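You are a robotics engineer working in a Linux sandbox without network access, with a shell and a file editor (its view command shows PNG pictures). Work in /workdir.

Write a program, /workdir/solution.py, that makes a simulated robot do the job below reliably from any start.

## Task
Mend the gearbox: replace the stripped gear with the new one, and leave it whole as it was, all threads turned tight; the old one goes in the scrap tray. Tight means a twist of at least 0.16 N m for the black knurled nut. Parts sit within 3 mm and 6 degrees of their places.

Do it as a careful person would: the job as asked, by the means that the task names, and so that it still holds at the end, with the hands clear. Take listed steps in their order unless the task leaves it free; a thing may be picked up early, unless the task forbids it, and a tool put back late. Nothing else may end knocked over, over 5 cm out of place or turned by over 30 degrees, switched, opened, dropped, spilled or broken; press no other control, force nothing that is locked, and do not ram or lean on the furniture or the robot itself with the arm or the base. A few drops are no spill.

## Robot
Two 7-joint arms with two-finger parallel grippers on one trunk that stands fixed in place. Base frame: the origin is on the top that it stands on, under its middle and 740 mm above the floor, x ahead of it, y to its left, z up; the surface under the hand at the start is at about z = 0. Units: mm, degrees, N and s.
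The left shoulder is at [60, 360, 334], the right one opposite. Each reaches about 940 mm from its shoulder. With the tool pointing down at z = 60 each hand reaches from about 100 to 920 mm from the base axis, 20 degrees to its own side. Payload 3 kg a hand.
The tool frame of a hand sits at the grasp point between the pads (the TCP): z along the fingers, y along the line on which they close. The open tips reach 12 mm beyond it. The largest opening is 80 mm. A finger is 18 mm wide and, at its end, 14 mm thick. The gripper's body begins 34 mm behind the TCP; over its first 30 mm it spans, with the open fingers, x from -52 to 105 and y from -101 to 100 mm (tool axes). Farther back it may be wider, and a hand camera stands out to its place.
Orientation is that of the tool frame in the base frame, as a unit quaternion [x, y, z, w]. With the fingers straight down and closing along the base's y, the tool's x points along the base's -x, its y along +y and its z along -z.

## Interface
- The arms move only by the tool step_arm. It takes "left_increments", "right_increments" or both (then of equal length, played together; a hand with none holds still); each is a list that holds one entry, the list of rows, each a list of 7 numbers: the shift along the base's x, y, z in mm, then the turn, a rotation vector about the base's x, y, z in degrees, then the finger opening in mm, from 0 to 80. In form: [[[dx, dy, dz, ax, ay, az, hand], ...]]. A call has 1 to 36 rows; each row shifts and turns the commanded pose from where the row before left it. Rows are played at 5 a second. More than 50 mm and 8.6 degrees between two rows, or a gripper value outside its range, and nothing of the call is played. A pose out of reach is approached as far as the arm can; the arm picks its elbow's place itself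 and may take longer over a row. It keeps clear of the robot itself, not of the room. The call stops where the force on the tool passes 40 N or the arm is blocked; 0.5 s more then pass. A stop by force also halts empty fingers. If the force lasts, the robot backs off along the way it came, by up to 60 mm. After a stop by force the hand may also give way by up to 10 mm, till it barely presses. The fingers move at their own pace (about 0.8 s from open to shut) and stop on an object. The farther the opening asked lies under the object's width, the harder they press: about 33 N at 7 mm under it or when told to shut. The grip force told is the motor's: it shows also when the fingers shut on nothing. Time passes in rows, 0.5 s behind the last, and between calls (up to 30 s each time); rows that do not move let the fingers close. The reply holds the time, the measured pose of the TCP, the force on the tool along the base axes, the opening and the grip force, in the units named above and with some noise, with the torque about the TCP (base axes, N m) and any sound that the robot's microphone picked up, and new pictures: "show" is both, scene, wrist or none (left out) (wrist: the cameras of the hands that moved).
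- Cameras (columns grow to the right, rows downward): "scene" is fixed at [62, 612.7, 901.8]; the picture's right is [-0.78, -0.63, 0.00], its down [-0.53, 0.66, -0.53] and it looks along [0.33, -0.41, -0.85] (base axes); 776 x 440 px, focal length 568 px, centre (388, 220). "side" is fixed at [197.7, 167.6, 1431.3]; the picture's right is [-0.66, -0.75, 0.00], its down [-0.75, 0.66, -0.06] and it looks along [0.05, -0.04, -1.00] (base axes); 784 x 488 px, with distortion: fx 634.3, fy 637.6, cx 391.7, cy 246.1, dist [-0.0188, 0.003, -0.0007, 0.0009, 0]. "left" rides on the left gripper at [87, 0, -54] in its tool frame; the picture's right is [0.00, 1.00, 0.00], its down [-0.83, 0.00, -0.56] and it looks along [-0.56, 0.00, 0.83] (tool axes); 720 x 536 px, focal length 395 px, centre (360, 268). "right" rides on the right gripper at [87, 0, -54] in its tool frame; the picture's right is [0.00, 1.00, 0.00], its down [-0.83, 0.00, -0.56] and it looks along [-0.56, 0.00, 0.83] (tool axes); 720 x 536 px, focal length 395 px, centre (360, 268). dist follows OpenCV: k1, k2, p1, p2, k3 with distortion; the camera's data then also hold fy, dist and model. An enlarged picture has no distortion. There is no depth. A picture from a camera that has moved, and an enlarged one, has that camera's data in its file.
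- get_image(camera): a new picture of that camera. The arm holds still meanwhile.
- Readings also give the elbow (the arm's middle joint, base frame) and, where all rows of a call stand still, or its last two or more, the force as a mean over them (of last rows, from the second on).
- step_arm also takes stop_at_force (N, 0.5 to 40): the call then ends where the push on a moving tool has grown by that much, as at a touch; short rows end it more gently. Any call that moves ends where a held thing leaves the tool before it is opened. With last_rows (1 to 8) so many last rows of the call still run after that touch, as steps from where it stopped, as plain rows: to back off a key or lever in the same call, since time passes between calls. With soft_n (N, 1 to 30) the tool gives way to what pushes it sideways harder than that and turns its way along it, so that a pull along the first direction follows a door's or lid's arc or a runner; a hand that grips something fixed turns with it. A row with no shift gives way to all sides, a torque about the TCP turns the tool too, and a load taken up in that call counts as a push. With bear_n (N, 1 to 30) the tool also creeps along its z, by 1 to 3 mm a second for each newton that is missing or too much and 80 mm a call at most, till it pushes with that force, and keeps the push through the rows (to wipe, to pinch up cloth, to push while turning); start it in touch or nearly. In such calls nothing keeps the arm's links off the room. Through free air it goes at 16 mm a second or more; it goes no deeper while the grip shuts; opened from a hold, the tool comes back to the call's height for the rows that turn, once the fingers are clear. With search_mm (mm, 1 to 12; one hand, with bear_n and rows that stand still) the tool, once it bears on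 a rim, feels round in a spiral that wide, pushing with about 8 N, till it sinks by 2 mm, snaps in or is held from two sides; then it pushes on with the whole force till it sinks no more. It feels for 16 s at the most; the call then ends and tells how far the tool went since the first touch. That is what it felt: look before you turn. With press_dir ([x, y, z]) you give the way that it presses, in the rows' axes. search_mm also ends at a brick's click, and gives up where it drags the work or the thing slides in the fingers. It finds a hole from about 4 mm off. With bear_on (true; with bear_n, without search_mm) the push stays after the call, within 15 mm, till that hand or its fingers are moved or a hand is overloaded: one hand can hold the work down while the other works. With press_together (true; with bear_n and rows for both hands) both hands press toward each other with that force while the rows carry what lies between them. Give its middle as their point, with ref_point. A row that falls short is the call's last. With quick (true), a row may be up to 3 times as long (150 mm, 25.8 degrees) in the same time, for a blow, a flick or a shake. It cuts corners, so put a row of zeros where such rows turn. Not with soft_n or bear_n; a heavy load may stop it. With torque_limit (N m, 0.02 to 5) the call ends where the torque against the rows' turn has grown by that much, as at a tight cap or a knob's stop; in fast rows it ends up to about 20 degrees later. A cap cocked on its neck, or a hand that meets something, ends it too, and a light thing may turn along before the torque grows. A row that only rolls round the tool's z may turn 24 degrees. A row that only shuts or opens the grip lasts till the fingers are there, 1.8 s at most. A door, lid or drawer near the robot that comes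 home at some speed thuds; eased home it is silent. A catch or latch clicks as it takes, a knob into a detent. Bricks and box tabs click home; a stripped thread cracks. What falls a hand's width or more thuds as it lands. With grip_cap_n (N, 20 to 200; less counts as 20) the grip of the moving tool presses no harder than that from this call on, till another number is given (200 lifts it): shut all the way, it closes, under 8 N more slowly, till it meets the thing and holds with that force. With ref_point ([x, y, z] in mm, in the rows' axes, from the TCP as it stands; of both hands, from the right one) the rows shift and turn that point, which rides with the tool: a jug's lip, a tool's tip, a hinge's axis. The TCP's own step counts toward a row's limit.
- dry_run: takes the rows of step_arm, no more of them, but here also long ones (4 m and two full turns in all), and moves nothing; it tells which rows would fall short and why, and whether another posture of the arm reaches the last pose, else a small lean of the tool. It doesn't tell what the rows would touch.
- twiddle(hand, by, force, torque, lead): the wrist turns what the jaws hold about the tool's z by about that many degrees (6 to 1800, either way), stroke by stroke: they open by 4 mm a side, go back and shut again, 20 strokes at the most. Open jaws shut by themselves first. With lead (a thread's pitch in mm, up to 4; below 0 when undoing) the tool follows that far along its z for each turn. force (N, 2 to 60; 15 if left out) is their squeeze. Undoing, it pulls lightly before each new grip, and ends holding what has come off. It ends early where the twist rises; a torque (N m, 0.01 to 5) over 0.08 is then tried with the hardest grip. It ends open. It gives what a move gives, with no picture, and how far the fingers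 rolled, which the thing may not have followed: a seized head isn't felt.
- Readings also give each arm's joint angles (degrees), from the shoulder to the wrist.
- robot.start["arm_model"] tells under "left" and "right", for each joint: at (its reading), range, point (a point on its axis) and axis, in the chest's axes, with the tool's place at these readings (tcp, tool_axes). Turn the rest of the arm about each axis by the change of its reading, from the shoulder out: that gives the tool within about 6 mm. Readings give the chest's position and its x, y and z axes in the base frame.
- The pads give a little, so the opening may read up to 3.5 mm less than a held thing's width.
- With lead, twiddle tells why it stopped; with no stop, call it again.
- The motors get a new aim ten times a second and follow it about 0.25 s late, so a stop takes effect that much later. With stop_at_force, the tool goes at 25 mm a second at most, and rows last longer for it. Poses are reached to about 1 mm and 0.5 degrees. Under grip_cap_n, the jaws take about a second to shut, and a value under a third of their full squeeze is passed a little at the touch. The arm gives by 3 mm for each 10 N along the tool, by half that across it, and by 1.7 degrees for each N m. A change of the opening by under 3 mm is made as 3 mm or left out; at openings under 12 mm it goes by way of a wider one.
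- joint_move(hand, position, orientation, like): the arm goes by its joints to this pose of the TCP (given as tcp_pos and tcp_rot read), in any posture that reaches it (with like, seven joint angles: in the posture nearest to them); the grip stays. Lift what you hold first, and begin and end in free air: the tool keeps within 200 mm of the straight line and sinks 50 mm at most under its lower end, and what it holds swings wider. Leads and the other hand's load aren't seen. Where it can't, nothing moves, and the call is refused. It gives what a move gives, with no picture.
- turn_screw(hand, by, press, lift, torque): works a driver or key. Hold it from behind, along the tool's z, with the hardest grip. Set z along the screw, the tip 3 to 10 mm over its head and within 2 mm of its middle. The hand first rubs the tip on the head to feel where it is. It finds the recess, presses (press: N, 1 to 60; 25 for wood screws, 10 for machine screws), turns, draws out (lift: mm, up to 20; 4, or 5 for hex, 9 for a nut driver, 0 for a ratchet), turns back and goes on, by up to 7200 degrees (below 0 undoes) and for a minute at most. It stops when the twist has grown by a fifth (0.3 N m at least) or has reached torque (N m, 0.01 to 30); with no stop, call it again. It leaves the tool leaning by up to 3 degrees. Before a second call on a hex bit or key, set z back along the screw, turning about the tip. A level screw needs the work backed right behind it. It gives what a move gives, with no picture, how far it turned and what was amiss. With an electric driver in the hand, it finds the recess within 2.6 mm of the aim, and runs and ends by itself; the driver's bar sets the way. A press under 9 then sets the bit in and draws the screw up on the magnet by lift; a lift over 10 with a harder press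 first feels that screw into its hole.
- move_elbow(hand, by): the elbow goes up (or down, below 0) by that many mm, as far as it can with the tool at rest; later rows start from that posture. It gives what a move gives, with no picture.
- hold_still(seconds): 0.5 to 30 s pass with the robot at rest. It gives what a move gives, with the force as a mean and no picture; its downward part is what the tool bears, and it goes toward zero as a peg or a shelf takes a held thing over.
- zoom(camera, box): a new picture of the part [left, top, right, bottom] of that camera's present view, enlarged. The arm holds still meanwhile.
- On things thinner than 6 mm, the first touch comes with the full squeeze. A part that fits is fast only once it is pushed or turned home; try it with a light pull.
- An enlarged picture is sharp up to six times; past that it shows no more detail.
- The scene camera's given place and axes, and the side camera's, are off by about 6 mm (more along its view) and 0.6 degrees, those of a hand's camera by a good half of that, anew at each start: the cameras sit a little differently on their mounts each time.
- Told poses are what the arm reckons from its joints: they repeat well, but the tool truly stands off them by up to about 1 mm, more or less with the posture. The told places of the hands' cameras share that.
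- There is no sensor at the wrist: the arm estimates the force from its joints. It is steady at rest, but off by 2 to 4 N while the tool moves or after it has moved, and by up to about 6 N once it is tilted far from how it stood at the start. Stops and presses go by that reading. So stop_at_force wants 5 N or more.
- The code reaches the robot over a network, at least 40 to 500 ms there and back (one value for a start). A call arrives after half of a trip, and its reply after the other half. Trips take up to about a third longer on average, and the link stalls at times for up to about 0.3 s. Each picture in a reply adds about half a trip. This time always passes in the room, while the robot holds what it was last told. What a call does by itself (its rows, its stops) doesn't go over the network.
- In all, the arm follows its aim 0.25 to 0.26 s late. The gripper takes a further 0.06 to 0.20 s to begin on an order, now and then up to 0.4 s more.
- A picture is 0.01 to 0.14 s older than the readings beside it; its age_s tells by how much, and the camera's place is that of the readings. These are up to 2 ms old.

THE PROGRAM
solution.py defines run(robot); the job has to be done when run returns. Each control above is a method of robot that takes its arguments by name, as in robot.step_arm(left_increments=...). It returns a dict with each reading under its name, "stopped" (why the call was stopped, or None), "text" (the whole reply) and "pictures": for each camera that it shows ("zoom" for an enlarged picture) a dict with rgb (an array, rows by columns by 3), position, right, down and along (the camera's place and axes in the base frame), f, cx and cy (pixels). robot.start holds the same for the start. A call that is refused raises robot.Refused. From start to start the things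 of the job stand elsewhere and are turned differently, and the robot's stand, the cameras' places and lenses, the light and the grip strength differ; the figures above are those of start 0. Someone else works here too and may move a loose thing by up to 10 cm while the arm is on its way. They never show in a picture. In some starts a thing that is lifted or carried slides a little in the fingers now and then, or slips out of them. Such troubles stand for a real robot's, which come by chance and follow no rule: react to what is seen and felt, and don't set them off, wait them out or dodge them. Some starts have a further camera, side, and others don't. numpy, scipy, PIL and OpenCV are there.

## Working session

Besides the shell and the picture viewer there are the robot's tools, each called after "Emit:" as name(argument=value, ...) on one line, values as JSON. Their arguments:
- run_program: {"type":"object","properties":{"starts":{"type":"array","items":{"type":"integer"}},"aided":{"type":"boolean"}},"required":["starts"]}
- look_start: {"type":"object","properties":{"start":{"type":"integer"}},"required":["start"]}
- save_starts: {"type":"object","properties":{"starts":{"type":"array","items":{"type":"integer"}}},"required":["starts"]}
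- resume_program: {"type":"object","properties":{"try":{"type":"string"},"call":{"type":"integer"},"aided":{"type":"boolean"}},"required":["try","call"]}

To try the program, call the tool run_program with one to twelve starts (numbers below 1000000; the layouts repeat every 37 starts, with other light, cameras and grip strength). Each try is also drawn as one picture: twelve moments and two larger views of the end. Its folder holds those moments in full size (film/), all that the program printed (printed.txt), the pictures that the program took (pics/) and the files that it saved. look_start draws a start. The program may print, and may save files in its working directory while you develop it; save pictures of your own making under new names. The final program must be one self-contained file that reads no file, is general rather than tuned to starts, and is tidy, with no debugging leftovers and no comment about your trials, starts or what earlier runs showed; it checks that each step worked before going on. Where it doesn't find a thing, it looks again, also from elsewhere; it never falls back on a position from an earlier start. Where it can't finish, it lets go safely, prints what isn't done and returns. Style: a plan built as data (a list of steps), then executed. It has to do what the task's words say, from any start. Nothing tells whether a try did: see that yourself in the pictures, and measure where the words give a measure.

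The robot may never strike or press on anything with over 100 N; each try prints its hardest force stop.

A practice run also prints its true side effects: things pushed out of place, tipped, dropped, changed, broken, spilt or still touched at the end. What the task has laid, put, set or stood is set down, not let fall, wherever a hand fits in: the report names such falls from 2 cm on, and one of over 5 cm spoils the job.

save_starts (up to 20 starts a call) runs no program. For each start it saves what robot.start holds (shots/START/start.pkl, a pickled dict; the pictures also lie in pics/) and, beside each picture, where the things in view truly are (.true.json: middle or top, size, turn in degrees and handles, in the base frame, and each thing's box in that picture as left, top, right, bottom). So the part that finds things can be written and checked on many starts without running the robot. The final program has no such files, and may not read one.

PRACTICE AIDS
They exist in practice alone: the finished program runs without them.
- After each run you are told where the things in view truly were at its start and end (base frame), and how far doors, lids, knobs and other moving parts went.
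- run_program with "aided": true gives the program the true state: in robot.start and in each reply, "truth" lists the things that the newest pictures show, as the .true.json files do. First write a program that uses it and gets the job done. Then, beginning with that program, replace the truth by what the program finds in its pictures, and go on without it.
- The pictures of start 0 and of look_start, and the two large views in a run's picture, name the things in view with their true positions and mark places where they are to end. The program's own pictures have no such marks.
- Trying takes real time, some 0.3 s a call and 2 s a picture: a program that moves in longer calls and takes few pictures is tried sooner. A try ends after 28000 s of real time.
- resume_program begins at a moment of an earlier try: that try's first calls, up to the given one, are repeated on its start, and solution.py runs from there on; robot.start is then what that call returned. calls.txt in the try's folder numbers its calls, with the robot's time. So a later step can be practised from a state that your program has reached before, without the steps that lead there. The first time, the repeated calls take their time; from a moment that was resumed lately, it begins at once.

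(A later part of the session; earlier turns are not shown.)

Emit:
run_program(starts=[134,136,149,151,152,153,155,157,159,160,162,174], aided=true)

```text
start 134: the program ran to its end; ended at 945 s after 526 calls; force stops 1, the hardest at 40 N; side effects: none; picture: runs/041_start134/film.png
truly, at the start (base frame, mm): gearbox frame middle [348.0, 86.0, 72.0], turned -82.0 degrees; blue gear middle [343.0, 130.0, 85.0], turned -82.0 degrees; new gear middle [240.0, 51.0, 21.0], turned -82.0 degrees; green gear middle [350.0, 71.0, 103.0], turned -82.0 degrees; yellow output gear middle [354.0, 41.0, 119.0], turned -82.0 degrees; clear gear cover middle [348.0, 86.0, 120.0], turned -82.0 degrees; black knurled nut middle [338.0, 168.0, 132.0], turned -82.0 degrees; black knurled nut middle [359.0, 3.0, 132.0], turned -82.0 degrees; stripped gear middle [347.0, 101.0, 94.0], turned -82.0 degrees; scrap top [417.0, -234.0, 16.0], turned -90.0 degrees; gearbox repair leaflet middle [613.0, 136.0, 133.0], turned -92.0 degrees; scrap tray middle [417.0, -234.0, 25.0], turned -90.0 degrees
truly, at the end (base frame, mm): gearbox frame middle [348.0, 85.0, 72.0], turned -83.0 degrees; blue gear middle [343.0, 129.0, 85.0], turned -83.0 degrees; new gear middle [346.0, 100.0, 94.0], turned 25.0 degrees; green gear middle [349.0, 70.0, 103.0], turned -155.0 degrees; yellow output gear middle [353.0, 40.0, 119.0], turned -96.0 degrees; clear gear cover middle [348.0, 85.0, 120.0], turned -84.0 degrees; black knurled nut middle [338.0, 167.0, 132.0], turned -124.0 degrees; black knurled nut middle [357.0, 2.0, 132.0], turned 128.0 degrees; stripped gear middle [415.0, -236.0, 25.0], turned -112.0 degrees; scrap top [417.0, -234.0, 16.0], turned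 -90.0 degrees; teal t-shirt middle [323.0, 577.0, 45.0], its own corners (two of the hem, then the upper outer ends) [[333.0, 571.0, 55.0], [339.0, 662.0, 1.0], [344.0, 593.0, 1.0], [203.0, 615.0, 1.0]], the middle of its top edge [288.0, 593.0, 4.0], 13% lying open
The gearbox is mended and the stripped gear is in the tray.
real 1678 s

start 136: the program ran to its end; ended at 1246 s after 578 calls; force stops 0; side effects: none; picture: runs/041_start136/film.png
truly, at the start (base frame, mm): gearbox frame middle [349.0, 78.0, 72.0], turned -82.0 degrees; blue gear middle [343.0, 123.0, 85.0], turned -82.0 degrees; new gear middle [233.0, 207.0, 21.0], turned -23.0 degrees; green gear middle [351.0, 63.0, 103.0], turned -82.0 degrees; yellow output gear middle [355.0, 34.0, 119.0], turned -82.0 degrees; clear gear cover middle [349.0, 78.0, 120.0], turned -82.0 degrees; black knurled nut middle [338.0, 160.0, 132.0], turned -82.0 degrees; black knurled nut middle [360.0, -4.0, 132.0], turned -82.0 degrees; stripped gear middle [347.0, 93.0, 94.0], turned -82.0 degrees; scrap top [387.0, -178.0, 16.0], turned -88.0 degrees; gearbox repair leaflet middle [600.0, 140.0, 133.0], turned -93.0 degrees; scrap tray middle [387.0, -178.0, 25.0], turned -88.0 degrees
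truly, at the end (base frame, mm): gearbox frame middle [349.0, 76.0, 72.0], turned -83.0 degrees; blue gear middle [343.0, 120.0, 85.0], turned -81.0 degrees; new gear middle [347.0, 90.0, 94.0], turned -47.0 degrees; green gear middle [351.0, 61.0, 103.0], turned -119.0 degrees; yellow output gear middle [355.0, 31.0, 119.0], turned -83.0 degrees; clear gear cover middle [349.0, 76.0, 120.0], turned -83.0 degrees; black knurled nut middle [339.0, 158.0, 132.0], turned 61.0 degrees; black knurled nut middle [359.0, -6.0, 132.0], turned 90.0 degrees; stripped gear middle [387.0, -179.0, 25.0], turned -103.0 degrees; scrap top [388.0, -178.0, 16.0], turned -88.0 degrees; teal t-shirt middle [323.0, 627.0, 45.0], its own corners (two of the hem, then the upper outer ends) [[333.0, 621.0, 55.0], [339.0, 712.0, 1.0], [344.0, 643.0, 1.0], [203.0, 665.0, 1.0]], the middle of its top edge [288.0, 643.0, 4.0], 13% lying open
266 t615 fit: the new gear doesn't go on
The gearbox is mended and the stripped gear is in the tray.
real 2060 s

start 149: the program ran to its end; ended at 1127 s after 575 calls; force stops 0; side effects: none; picture: runs/041_start149/film.png
truly, at the start (base frame, mm): gearbox frame middle [308.0, 27.0, 72.0], turned -106.0 degrees; blue gear middle [321.0, 70.0, 85.0], turned -106.0 degrees; new gear middle [228.0, 283.0, 21.0], turned -112.0 degrees; green gear middle [304.0, 13.0, 103.0], turned -106.0 degrees; yellow output gear middle [296.0, -16.0, 119.0], turned -106.0 degrees; clear gear cover middle [308.0, 27.0, 120.0], turned -106.0 degrees; black knurled nut middle [332.0, 107.0, 132.0], turned -106.0 degrees; black knurled nut middle [285.0, -53.0, 132.0], turned -106.0 degrees; stripped gear middle [313.0, 41.0, 94.0],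 turned -106.0 degrees; scrap top [403.0, -270.0, 16.0], turned -90.0 degrees; gearbox repair leaflet middle [595.0, 18.0, 133.0], turned -91.0 degrees; scrap tray middle [403.0, -270.0, 25.0], turned -90.0 degrees; gearbox repair kit board middle [337.0, 24.0, 6.0], turned -90.0 degrees; teal t-shirt middle [323.0, 527.0, 45.0], its own corners (two of the hem, then the upper outer ends) [[333.0, 521.0, 55.0], [339.0, 612.0, 1.0], [344.0, 543.0, 1.0], [203.0, 565.0, 1.0]], the middle of its top edge [288.0, 543.0, 4.0], 13% lying open
truly, at the end (base frame, mm): gearbox frame middle [308.0, 24.0, 72.0], turned -107.0 degrees; blue gear middle [321.0, 67.0, 85.0], turned -107.0 degrees; new gear middle [312.0, 38.0, 94.0], turned -107.0 degrees; green gear middle [304.0, 10.0, 103.0], turned -107.0 degrees; yellow output gear middle [295.0, -19.0, 119.0], turned -109.0 degrees; clear gear cover middle [308.0, 24.0, 120.0], turned -107.0 degrees; black knurled nut middle [332.0, 103.0, 132.0], turned 59.0 degrees; black knurled nut middle [283.0, -55.0, 132.0], turned 147.0 degrees; stripped gear middle [402.0, -272.0, 25.0], turned -120.0 degrees; scrap top [403.0, -270.0, 16.0], turned -90.0 degrees; teal t-shirt middle [323.0, 527.0, 45.0], its own corners (two of the hem, then the upper outer ends) [[333.0, 521.0, 55.0], [339.0, 612.0, 1.0], [344.0, 543.0, 1.0], [203.0, 565.0, 1.0]], the middle of its top edge [288.0, 543.0, 4.0], 13% lying open
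The gearbox is mended and the stripped gear is in the tray.
real 1821 s

start 151: the program ran to its end; ended at 1155 s after 560 calls; force stops 0; side effects: none; picture: runs/041_start151/film.png
truly, at the start (base frame, mm): gearbox frame middle [393.0, 172.0, 72.0], turned -88.0 degrees; blue gear middle [391.0, 217.0, 85.0], turned -88.0 degrees; new gear middle [236.0, -24.0, 21.0], turned -86.0 degrees; green gear middle [393.0, 157.0, 103.0], turned -88.0 degrees; yellow output gear middle [394.0, 127.0, 119.0], turned -88.0 degrees; clear gear cover middle [393.0, 172.0, 120.0], turned -88.0 degrees; black knurled nut middle [390.0, 255.0, 132.0], turned -88.0 degrees; black knurled nut middle [395.0, 89.0, 132.0], turned -88.0 degrees; stripped gear middle [392.0, 187.0, 94.0], turned -88.0 degrees; scrap top [375.0, -291.0, 16.0], turned -93.0 degrees; gearbox repair leaflet middle [609.0, 30.0, 133.0], turned -90.0 degrees; teal t-shirt middle [323.0, 527.0, 45.0], its own corners (two of the hem, then the upper outer ends) [[333.0, 521.0, 55.0], [339.0, 612.0, 1.0], [344.0, 543.0, 1.0], [203.0, 565.0, 1.0]], the middle of its top edge [288.0, 543.0, 4.0], 13% lying open
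truly, at the end (base frame, mm): gearbox frame middle [393.0, 171.0, 72.0], turned -89.0 degrees; blue gear middle [392.0, 216.0, 85.0], turned -89.0 degrees; new gear middle [392.0, 186.0, 94.0], turned -89.0 degrees; green gear middle [393.0, 156.0, 103.0], turned -88.0 degrees; yellow output gear middle [394.0, 126.0, 119.0], turned -112.0 degrees; clear gear cover middle [393.0, 171.0, 120.0], turned -89.0 degrees; black knurled nut middle [391.0, 254.0, 132.0], turned 176.0 degrees; black knurled nut middle [395.0, 88.0, 132.0], turned 147.0 degrees; stripped gear middle [376.0, -291.0, 25.0], turned -122.0 degrees; scrap top [375.0, -291.0, 16.0], turned -93.0 degrees; teal t-shirt middle [323.0, 527.0, 45.0], its own corners (two of the hem, then the upper outer ends) [[333.0, 521.0, 55.0], [339.0, 612.0, 1.0], [344.0, 543.0, 1.0], [203.0, 565.0, 1.0]], the middle of its top edge [288.0, 543.0, 4.0], 13% lying open
The gearbox is mended and the stripped gear is in the tray.
real 1946 s

start 152: the program ran to its end; ended at 1197 s after 591 calls; force stops 0; side effects: none; picture: runs/041_start152/film.png
truly, at the start (base frame, mm): gearbox frame middle [332.0, 46.0, 72.0], turned -85.0 degrees; blue gear middle [329.0, 90.0, 85.0], turned -85.0 degrees; new gear middle [222.0, 41.0, 21.0], turned 137.0 degrees; green gear middle [334.0, 31.0, 103.0], turned -85.0 degrees; yellow output gear middle [336.0, 1.0, 119.0], turned -85.0 degrees; clear gear cover middle [332.0, 46.0, 120.0], turned -85.0 degrees; black knurled nut middle [325.0, 128.0, 132.0], turned -85.0 degrees; black knurled nut middle [339.0, -37.0, 132.0], turned -85.0 degrees; stripped gear middle [331.0, 61.0, 94.0], turned -85.0 degrees; scrap top [409.0, -284.0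, 16.0], turned -90.0 degrees; gearbox repair leaflet middle [610.0, 8.0, 133.0], turned -90.0 degrees; scrap tray middle [409.0, -284.0, 25.0], turned -90.0 degrees
truly, at the end (base frame, mm): gearbox frame middle [332.0, 42.0, 72.0], turned -86.0 degrees; blue gear middle [329.0, 87.0, 85.0], turned -86.0 degrees; new gear middle [331.0, 57.0, 94.0], turned -122.0 degrees; green gear middle [333.0, 27.0, 103.0], turned -86.0 degrees; yellow output gear middle [335.0, -3.0, 119.0], turned -86.0 degrees; clear gear cover middle [332.0, 42.0, 120.0], turned -86.0 degrees; black knurled nut middle [327.0, 125.0, 132.0], turned 89.0 degrees; black knurled nut middle [338.0, -41.0, 132.0], turned 132.0 degrees; stripped gear middle [408.0, -285.0, 25.0], turned -120.0 degrees; scrap top [409.0, -284.0, 16.0], turned -90.0 degrees; teal t-shirt middle [323.0, 527.0, 45.0], its own corners (two of the hem, then the upper outer ends) [[333.0, 521.0, 55.0], [339.0, 612.0, 1.0], [344.0, 543.0, 1.0], [203.0, 565.0, 1.0]], the middle of its top edge [288.0, 543.0, 4.0], 13% lying open
The gearbox is mended and the stripped gear is in the tray.
real 2076 s

start 153: the program ran to its end; ended at 1793 s after 896 calls; force stops 0; side effects: none; picture: runs/041_start153/film.png
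truly, at the start (base frame, mm): gearbox frame middle [326.0, -30.0, 72.0], turned -50.0 degrees; blue gear middle [297.0, 4.0, 85.0], turned -50.0 degrees; new gear middle [224.0, 289.0, 21.0], turned 151.0 degrees; green gear middle [336.0, -42.0, 103.0], turned -50.0 degrees; yellow output gear middle [355.0, -64.0, 119.0], turned -50.0 degrees; clear gear cover middle [326.0, -30.0, 120.0], turned -50.0 degrees; black knurled nut middle [272.0, 33.0, 132.0], turned -50.0 degrees; black knurled nut middle [380.0, -93.0, 132.0], turned -50.0 degrees; stripped gear middle [316.0, -19.0, 94.0], turned -50.0 degrees; scrap top [397.0, -248.0, 16.0], turned -89.0 degrees; gearbox repair leaflet middle [607.0, -4.0, 133.0], turned -90.0 degrees; scrap tray middle [397.0, -248.0, 25.0], turned -89.0 degrees; gearbox repair kit board middle [328.0, 46.0, 6.0], turned -89.0 degrees; yellow cloth middle [310.0, -448.0, 20.0], its own corners [[201.0, -410.0, 1.0], [306.0, -462.0, 1.0], [354.0, -529.0, 1.0], [317.0, -385.0, 1.0]], 20% lying open
truly, at the end (base frame, mm): gearbox frame middle [325.0, -30.0, 72.0], turned -49.0 degrees; blue gear middle [295.0, 4.0, 85.0], turned -49.0 degrees; new gear middle [315.0, -19.0, 94.0], turned 95.0 degrees; green gear middle [334.0, -41.0, 103.0], turned -85.0 degrees; yellow output gear middle [354.0, -64.0, 119.0], turned -37.0 degrees; clear gear cover middle [325.0, -30.0, 120.0], turned -49.0 degrees; black knurled nut middle [294.0, 15.0, 132.0], turned -65.0 degrees; black knurled nut middle [423.0, 163.0, 20.0], turned -179.0 degrees; stripped gear middle [397.0, -250.0, 25.0], turned -119.0 degrees; scrap top [397.0, -248.0, 16.0], turned -89.0 degrees; teal t-shirt middle [322.0, 527.0, 45.0], its own corners (two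 of the hem, then the upper outer ends) [[333.0, 522.0, 55.0], [339.0, 612.0, 1.0], [343.0, 544.0, 1.0], [203.0, 566.0, 1.0]], the middle of its top edge [288.0, 543.0, 4.0], 13% lying open
187 t436 carry: stopped in row 25 (right hand): the held thing left the tool; the comm
379 t816 close_on: the fingers missed the nut at the motor's end
399 t856 close_on: the fingers missed the nut at the motor's end
455 t972 close_on: the fingers missed the nut at the motor's end
549 t1136 find: the nut at the motor's end isn't where a hand gets at it
637 t1293 find: the nut at the motor's end isn't where a hand gets at it
723 t1457 find: the nut at the motor's end isn't where a hand gets at it
809 t1623 find: the nut at the motor's end isn't where a hand gets at it
895 t1790 find: the nut at the motor's end isn't where a hand gets at it
Stopped: the nut at the motor's end isn't where a hand gets at it. Not done: tighten the nut at the motor's end; fit the nut at the output end; tighten the nut at the output end; inspect.
real 2435 s

start 155: the program ran to its end; ended at 1228 s after 568 calls; force stops 0; side effects: none; picture: runs/041_start155/film.png
truly, at the start (base frame, mm): gearbox frame middle [352.0, 38.0, 72.0], turned -114.0 degrees; blue gear middle [370.0, 79.0, 85.0], turned -114.0 degrees; new gear middle [236.0, 234.0, 21.0], turned -15.0 degrees; green gear middle [346.0, 24.0, 103.0], turned -114.0 degrees; yellow output gear middle [334.0, -3.0, 119.0], turned -114.0 degrees; clear gear cover middle [352.0, 38.0, 120.0], turned -114.0 degrees; black knurled nut middle [386.0, 114.0, 132.0], turned -114.0 degrees; black knurled nut middle [319.0, -38.0, 132.0], turned -114.0 degrees; stripped gear middle [358.0, 52.0, 94.0], turned -114.0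 degrees; scrap top [420.0, -182.0, 16.0], turned -88.0 degrees; gearbox repair leaflet middle [616.0, 166.0, 133.0], turned -92.0 degrees; scrap tray middle [420.0, -182.0, 25.0], turned -88.0 degrees; yellow cloth middle [310.0, -348.0, 20.0], its own corners [[201.0, -310.0, 1.0], [306.0, -362.0, 1.0], [354.0, -429.0, 1.0], [317.0, -285.0, 1.0]], 20% lying open
truly, at the end (base frame, mm): gearbox frame middle [351.0, 34.0, 72.0], turned -115.0 degrees; blue gear middle [370.0, 74.0, 85.0], turned -115.0 degrees; new gear middle [357.0, 47.0, 94.0], turned -43.0 degrees; green gear middle [345.0, 20.0, 103.0], turned -115.0 degrees; yellow output gear middle [332.0, -7.0, 119.0], turned -139.0 degrees; clear gear cover middle [351.0, 33.0, 120.0], turned -115.0 degrees; black knurled nut middle [386.0, 109.0, 132.0], turned 48.0 degrees; black knurled nut middle [316.0, -42.0, 132.0], turned 32.0 degrees; stripped gear middle [420.0, -183.0, 25.0], turned -110.0 degrees; scrap top [420.0, -182.0, 16.0], turned -88.0 degrees; teal t-shirt middle [322.0, 627.0, 45.0], its own corners (two of the hem, then the upper outer ends) [[333.0, 622.0, 55.0], [339.0, 712.0, 1.0], [343.0, 644.0, 1.0], [203.0, 666.0, 1.0]], the middle of its top edge [288.0, 643.0, 4.0], 13% lying open
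The gearbox is mended and the stripped gear is in the tray.
real 2008 s

start 157: the program ran to its end; ended at 1115 s after 621 calls; force stops 0; side effects: none; picture: runs/041_start157/film.png
truly, at the start (base frame, mm): gearbox frame middle [303.0, 13.0, 72.0], turned -106.0 degrees; blue gear middle [316.0, 56.0, 85.0], turned -106.0 degrees; new gear middle [258.0, 287.0, 21.0], turned 75.0 degrees; green gear middle [299.0, -1.0, 103.0], turned -106.0 degrees; yellow output gear middle [291.0, -30.0, 119.0], turned -106.0 degrees; clear gear cover middle [303.0, 13.0, 120.0], turned -106.0 degrees; black knurled nut middle [326.0, 93.0, 132.0], turned -106.0 degrees; black knurled nut middle [280.0, -67.0, 132.0], turned -106.0 degrees; stripped gear middle [307.0, 27.0, 94.0], turned -106.0 degrees; scrap top [416.0, -242.0, 16.0], turned -87.0 degrees; gearbox repair leaflet middle [622.0, 19.0, 133.0], turned -90.0 degrees; scrap tray middle [416.0, -242.0, 25.0], turned -87.0 degrees
truly, at the end (base frame, mm): gearbox frame middle [302.0, 15.0, 72.0], turned -107.0 degrees; blue gear middle [315.0, 57.0, 85.0], turned -107.0 degrees; new gear middle [306.0, 29.0, 94.0], turned 73.0 degrees; green gear middle [297.0, 0.0, 103.0], turned -107.0 degrees; yellow output gear middle [289.0, -28.0, 119.0], turned -119.0 degrees; clear gear cover middle [302.0, 15.0, 120.0], turned -107.0 degrees; black knurled nut middle [326.0, 94.0, 132.0], turned 95.0 degrees; black knurled nut middle [278.0, -65.0, 132.0], turned 62.0 degrees; stripped gear middle [416.0, -241.0, 25.0], turned -103.0 degrees; scrap top [417.0, -242.0, 16.0], turned -87.0 degrees; teal t-shirt middle [323.0, 527.0, 45.0], its own corners (two of the hem, then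 the upper outer ends) [[333.0, 521.0, 55.0], [339.0, 612.0, 1.0], [344.0, 543.0, 1.0], [203.0, 565.0, 1.0]], the middle of its top edge [288.0, 543.0, 4.0], 13% lying open
The gearbox is mended and the stripped gear is in the tray.
real 1939 s

start 159: the program ran to its end; ended at 1052 s after 569 calls; force stops 0; side effects: none; picture: runs/041_start159/film.png
truly, at the start (base frame, mm): gearbox frame middle [332.0, -62.0, 72.0], turned -61.0 degrees; blue gear middle [310.0, -22.0, 85.0], turned -61.0 degrees; new gear middle [226.0, 273.0, 21.0], turned 61.0 degrees; green gear middle [339.0, -75.0, 103.0], turned -61.0 degrees; yellow output gear middle [353.0, -101.0, 119.0], turned -61.0 degrees; clear gear cover middle [332.0, -62.0, 120.0], turned -61.0 degrees; black knurled nut middle [292.0, 11.0, 132.0], turned -61.0 degrees; black knurled nut middle [371.0, -134.0, 132.0], turned -61.0 degrees; stripped gear middle [325.0, -48.0, 94.0], turned -61.0 degrees; scrap top [412.0, -265.0, 16.0], turned -90.0 degrees; gearbox repair leaflet middle [609.0, 30.0, 133.0], turned -90.0 degrees; scrap tray middle [412.0, -265.0, 25.0], turned -90.0 degrees; gearbox repair kit board middle [347.0, 30.0, 6.0], turned -90.0 degrees
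truly, at the end (base frame, mm): gearbox frame middle [330.0, -59.0, 72.0], turned -62.0 degrees; blue gear middle [310.0, -19.0, 85.0], turned -63.0 degrees; new gear middle [323.0, -45.0, 94.0], turned -26.0 degrees; green gear middle [337.0, -72.0, 103.0], turned 9.0 degrees; yellow output gear middle [351.0, -99.0, 119.0], turned -64.0 degrees; clear gear cover middle [331.0, -59.0, 120.0], turned -63.0 degrees; black knurled nut middle [292.0, 15.0, 132.0], turned -67.0 degrees; black knurled nut middle [369.0, -132.0, 132.0], turned -133.0 degrees; stripped gear middle [412.0, -262.0, 25.0], turned -105.0 degrees; scrap top [412.0, -265.0, 16.0], turned -90.0 degrees; teal t-shirt middle [323.0, 527.0, 45.0], its own corners (two of the hem, then the upper outer ends) [[333.0, 521.0, 55.0], [339.0, 612.0, 1.0], [344.0, 543.0, 1.0], [203.0, 565.0, 1.0]], the middle of its top edge [288.0, 543.0, 4.0], 13% lying open
The gearbox is mended and the stripped gear is in the tray.
real 1767 s

start 160: the program ran to its end; ended at 1071 s after 576 calls; force stops 0; side effects: none; picture: runs/041_start160/film.png
truly, at the start (base frame, mm): gearbox frame middle [327.0, -66.0, 72.0], turned -55.0 degrees; blue gear middle [301.0, -29.0, 85.0], turned -55.0 degrees; new gear middle [257.0, 119.0, 21.0], turned -174.0 degrees; green gear middle [336.0, -78.0, 103.0], turned -55.0 degrees; yellow output gear middle [353.0, -103.0, 119.0], turned -55.0 degrees; clear gear cover middle [327.0, -66.0, 120.0], turned -55.0 degrees; black knurled nut middle [279.0, 2.0, 132.0], turned -55.0 degrees; black knurled nut middle [375.0, -134.0, 132.0], turned -55.0 degrees; stripped gear middle [319.0, -54.0, 94.0], turned -55.0 degrees; scrap top [414.0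, -307.0, 16.0], turned -89.0 degrees; gearbox repair leaflet middle [610.0, -11.0, 133.0], turned -89.0 degrees; scrap tray middle [414.0, -307.0, 25.0], turned -89.0 degrees; gearbox repair kit board middle [342.0, -13.0, 6.0], turned -89.0 degrees; yellow cloth middle [310.0, -498.0, 20.0], its own corners [[200.0, -460.0, 1.0], [305.0, -512.0, 1.0], [354.0, -579.0, 1.0], [317.0, -435.0, 1.0]], 20% lying open
truly, at the end (base frame, mm): gearbox frame middle [326.0, -62.0, 72.0], turned -56.0 degrees; blue gear middle [302.0, -25.0, 85.0], turned -56.0 degrees; new gear middle [318.0, -50.0, 94.0], turned -93.0 degrees; green gear middle [335.0, -74.0, 103.0], turned 17.0 degrees; yellow output gear middle [351.0, -100.0, 119.0], turned 73.0 degrees; clear gear cover middle [326.0, -62.0, 120.0], turned -56.0 degrees; black knurled nut middle [280.0, 7.0, 132.0], turned -124.0 degrees; black knurled nut middle [372.0, -131.0, 132.0], turned -129.0 degrees; stripped gear middle [414.0, -305.0, 25.0], turned -105.0 degrees; scrap top [414.0, -307.0, 16.0], turned -89.0 degrees; teal t-shirt middle [323.0, 477.0, 45.0], its own corners (two of the hem, then the upper outer ends) [[333.0, 471.0, 55.0], [339.0, 562.0, 1.0], [344.0, 493.0, 1.0], [203.0, 515.0, 1.0]], the middle of its top edge [288.0, 493.0, 4.0], 13% lying open
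246 t516 bring_over_pin: the new gear sits askew in the fingers
The gearbox is mended and the stripped gear is in the tray.
real 1829 s

start 162: the program ran to its end; ended at 1163 s after 578 calls; force stops 1, the hardest at 40 N; side effects: none; picture: runs/041_start162/film.png
truly, at the start (base frame, mm): gearbox frame middle [330.0, 25.0, 72.0], turned -109.0 degrees; blue gear middle [345.0, 67.0, 85.0], turned -109.0 degrees; new gear middle [239.0, 353.0, 21.0], turned 61.0 degrees; green gear middle [325.0, 11.0, 103.0], turned -109.0 degrees; yellow output gear middle [315.0, -18.0, 119.0], turned -109.0 degrees; clear gear cover middle [330.0, 25.0, 120.0], turned -109.0 degrees; black knurled nut middle [358.0, 103.0, 132.0], turned -109.0 degrees; black knurled nut middle [303.0, -53.0, 132.0], turned -109.0 degrees; stripped gear middle [335.0, 39.0, 94.0], turned -109.0 degrees; scrap top [393.0, -166.0, 16.0], turned -90.0 degrees; gearbox repair leaflet middle [605.0, 177.0, 133.0], turned -91.0 degrees; scrap tray middle [393.0, -166.0, 25.0], turned -90.0 degrees; yellow cloth middle [310.0, -348.0, 20.0], its own corners [[201.0, -310.0, 1.0], [306.0, -362.0, 1.0], [354.0, -429.0, 1.0], [317.0, -285.0, 1.0]], 20% lying open; gearbox repair kit board middle [328.0, 129.0, 6.0], turned -90.0 degrees; teal t-shirt middle [322.0, 627.0, 45.0], its own corners (two of the hem, then the upper outer ends) [[333.0, 622.0, 55.0], [339.0, 712.0, 1.0], [343.0, 644.0, 1.0], [203.0, 666.0, 1.0]], the middle of its top edge [288.0, 643.0, 4.0], 13% lying open
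truly, at the end (base frame, mm): gearbox frame middle [329.0, 27.0, 72.0], turned -110.0 degrees; blue gear middle [344.0, 69.0, 85.0], turned -110.0 degrees; new gear middle [334.0, 41.0, 94.0], turned -74.0 degrees; green gear middle [324.0, 13.0, 103.0], turned -110.0 degrees; yellow output gear middle [314.0, -16.0, 119.0], turned -134.0 degrees; clear gear cover middle [329.0, 27.0, 120.0], turned -110.0 degrees; black knurled nut middle [357.0, 105.0, 132.0], turned 78.0 degrees; black knurled nut middle [301.0, -52.0, 132.0], turned 48.0 degrees; stripped gear middle [394.0, -165.0, 25.0], turned -105.0 degrees; scrap top [393.0, -166.0, 16.0], turned -90.0 degrees; teal t-shirt middle [322.0, 627.0, 45.0], its own corners (two of the hem, then the upper outer ends) [[333.0, 622.0, 55.0], [339.0, 712.0, 1.0], [343.0, 644.0, 1.0], [203.0, 666.0, 1.0]], the middle of its top edge [288.0, 643.0, 4.0], 13% lying open
The gearbox is mended and the stripped gear is in the tray.
real 1914 s

start 174: the program ran to its end; ended at 1131 s after 614 calls; force stops 0; side effects: none; picture: runs/041_start174/film.png
truly, at the start (base frame, mm): gearbox frame middle [309.0, -59.0, 72.0], turned -73.0 degrees; blue gear middle [296.0, -16.0, 85.0], turned -73.0 degrees; new gear middle [236.0, 209.0, 21.0], turned -15.0 degrees; green gear middle [314.0, -73.0, 103.0], turned -73.0 degrees; yellow output gear middle [322.0, -102.0, 119.0], turned -73.0 degrees; clear gear cover middle [309.0, -59.0, 120.0], turned -73.0 degrees; black knurled nut middle [285.0, 21.0, 132.0], turned -73.0 degrees; black knurled nut middle [333.0, -138.0, 132.0], turned -73.0 degrees; stripped gear middle [305.0, -44.0, 94.0], turned -73.0 degrees; scrap top [392.0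, -349.0, 16.0], turned -91.0 degrees; gearbox repair leaflet middle [616.0, -63.0, 133.0], turned -91.0 degrees; scrap tray middle [392.0, -349.0, 25.0], turned -91.0 degrees; gearbox repair kit board middle [332.0, -53.0, 6.0], turned -91.0 degrees; yellow cloth middle [310.0, -548.0, 20.0], its own corners [[200.0, -510.0, 1.0], [305.0, -562.0, 1.0], [354.0, -629.0, 1.0], [317.0, -485.0, 1.0]], 20% lying open
truly, at the end (base frame, mm): gearbox frame middle [309.0, -56.0, 72.0], turned -74.0 degrees; blue gear middle [297.0, -13.0, 85.0], turned -74.0 degrees; new gear middle [305.0, -42.0, 94.0], turned 106.0 degrees; green gear middle [313.0, -71.0, 103.0], turned -74.0 degrees; yellow output gear middle [321.0, -99.0, 119.0], turned -87.0 degrees; clear gear cover middle [309.0, -56.0, 120.0], turned -74.0 degrees; black knurled nut middle [286.0, 24.0, 132.0], turned 177.0 degrees; black knurled nut middle [332.0, -136.0, 132.0], turned -177.0 degrees; stripped gear middle [393.0, -335.0, 25.0], turned -113.0 degrees; scrap top [392.0, -352.0, 16.0], turned -91.0 degrees; teal t-shirt middle [323.0, 427.0, 45.0], its own corners (two of the hem, then the upper outer ends) [[333.0, 421.0, 55.0], [339.0, 512.0, 1.0], [344.0, 443.0, 1.0], [203.0, 465.0, 1.0]], the middle of its top edge [288.0, 443.0, 4.0], 13% lying open
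265 t551 bring_over_pin: the new gear sits askew in the fingers
323 t648 carry: stopped in row 6 (left hand): the held thing left the tool; the comman
The gearbox is mended and the stripped gear is in the tray.
real 1787 s
```

```bash
cd /workdir; python3 t68.py 041 | cut -c1-170; grep -h -B3 "sight_sunk" runs/041*/trace.txt | grep "sight" | cut -c1-170
```

```text
041 136 new gear w16 242[-0. -1.  6.] z150 t0 w15.6 ok
041 149 black knu w26 117[ 0. -0.  4.] z172 t0 w25.5 ok
041 149 black knu w26 187[-0.  0.  3.] z172 t0 w25.6 ok
041 149 black knu w26 555[-3.  0. -1.] z140 t0 w26.2 ok
041 151 clear gea w46 322[0. 0. 3.] z215 t0 w45.0 ok
041 152 black knu w26 571[-3.  0. -0.] z140 t0 w26.2 ok
041 153 black knu w26 LOST 187 z170
041 155 stripped  w16 260[-0.  1.  4.] z40 t0 w15.6 ok
041 157 green gea w16 219[0. 1. 3.] z41 t0 w15.8 ok
041 157 clear gea w45 330[-1. -0.  3.] z215 t0 w45.0 ok
041 159 new gear w16 256[0. 1. 5.] z175 t0 w15.6 ok
041 159 black knu w26 428[ 2.  2. -0.] z140 t0 w26.1 432[ 5.  1. -0.] z140 t0 w26.1 ok
041 159 black knu w26 477[ 2.  2. -1.] z145 t0 w25.6 ok
041 159 black knu w26 481[ 2.  2. -0.] z144 t0 w25.6 ok
041 159 black knu w26 501[ 2.  1. -1.] z142 t0 w25.7 ok
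041 159 black knu w26 505[ 2.  1. -0.] z141 t0 w25.6 ok
041 159 black knu w26 509[ 2.  1. -1.] z141 t0 w25.6 ok
041 159 black knu w26 517[ 2.  1. -1.] z140 t0 w25.6 ok
041 160 stripped  w16 217[0. 0. 6.] z175 t0 w15.7 ok
041 160 new gear w16 239[-0.  0.  5.] z175 t1 w15.7 ok
041 160 black knu w26 433[ 3.  0. -0.] z140 t0 w25.9 439[ 6. -0.  0.] z140 t0 w26.2 ok
041 162 yellow ou w15 199[0. 0. 5.] z152 t0 w15.0 ok
041 174 black knu w26 99[-0.  0.  3.] z32 t1 w25.6 ok
041 174 yellow ou w15 LOST 323 z181
041 174 black knu w26 489[ 2. -1. -1.] z140 t0 w26.0 ok
 440  948.5    sight nut at the motor's end [269.6  34.1 155.1  40.8] True -> (0.42, [267.7  37.1 155.1  59.2])
 440  948.5    sight_sunk nut at the motor's end [264.3  37.8 155.1  51.3] 12.00 -> (0.31, 6.50)
 376  836.2    sight nut at the motor's end [ 386.2  111.5  154.9 -173.7] True -> (0.79, [ 386.1  110.5  154.9 -172.1])
 376  836.2    sight_sunk nut at the motor's end [ 387.3  112.6  154.9 -172.8] 12.00 -> (0.85, 1.50)
 331  646.6    sight cover [303.7  13.1 202.1 253.5] True -> (0.24, [302.1   6.6 202.1 434.5])
 331  646.6    sight_sunk cover [303.2  13.7 202.1 253.6] 12.00 -> (0.42, 2.50)
 258  533.3    sight new gear [324.9 -48.5 154.5  10.9] True -> (0.13, [319.9 -42.8 154.5  16.4])
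 258  533.3    sight_sunk new gear [323.6 -48.1 154.5  11. ] 12.00 -> (0.17, 5.00)
 240  499.9    sight new gear [317.7 -53.8 154.5  53.3] True -> (0.12, [312.7 -48.  154.5  83.4])
 240  499.9    sight_sunk new gear [317.2 -54.5 154.5  89.1] 12.00 -> (0.14, 6.00)
 259  535.0    sight new gear [305.8 -43.4 155.4  34.7] True -> (0.13, [304.8 -42.  155.4  51.2])
 259  535.0    sight_sunk new gear [306.4 -43.4 155.4  34.2] 12.00 -> (0.13, 0.50)
 387  746.3    sight cover [309.5 -56.9 202.5 286.7] True -> (0.38, [308.2 -50.7 202.5 466.6])
 387  746.3    sight_sunk cover [309.9 -56.4 202.5 286.7] 12.00 -> (0.34, 0.00)
```

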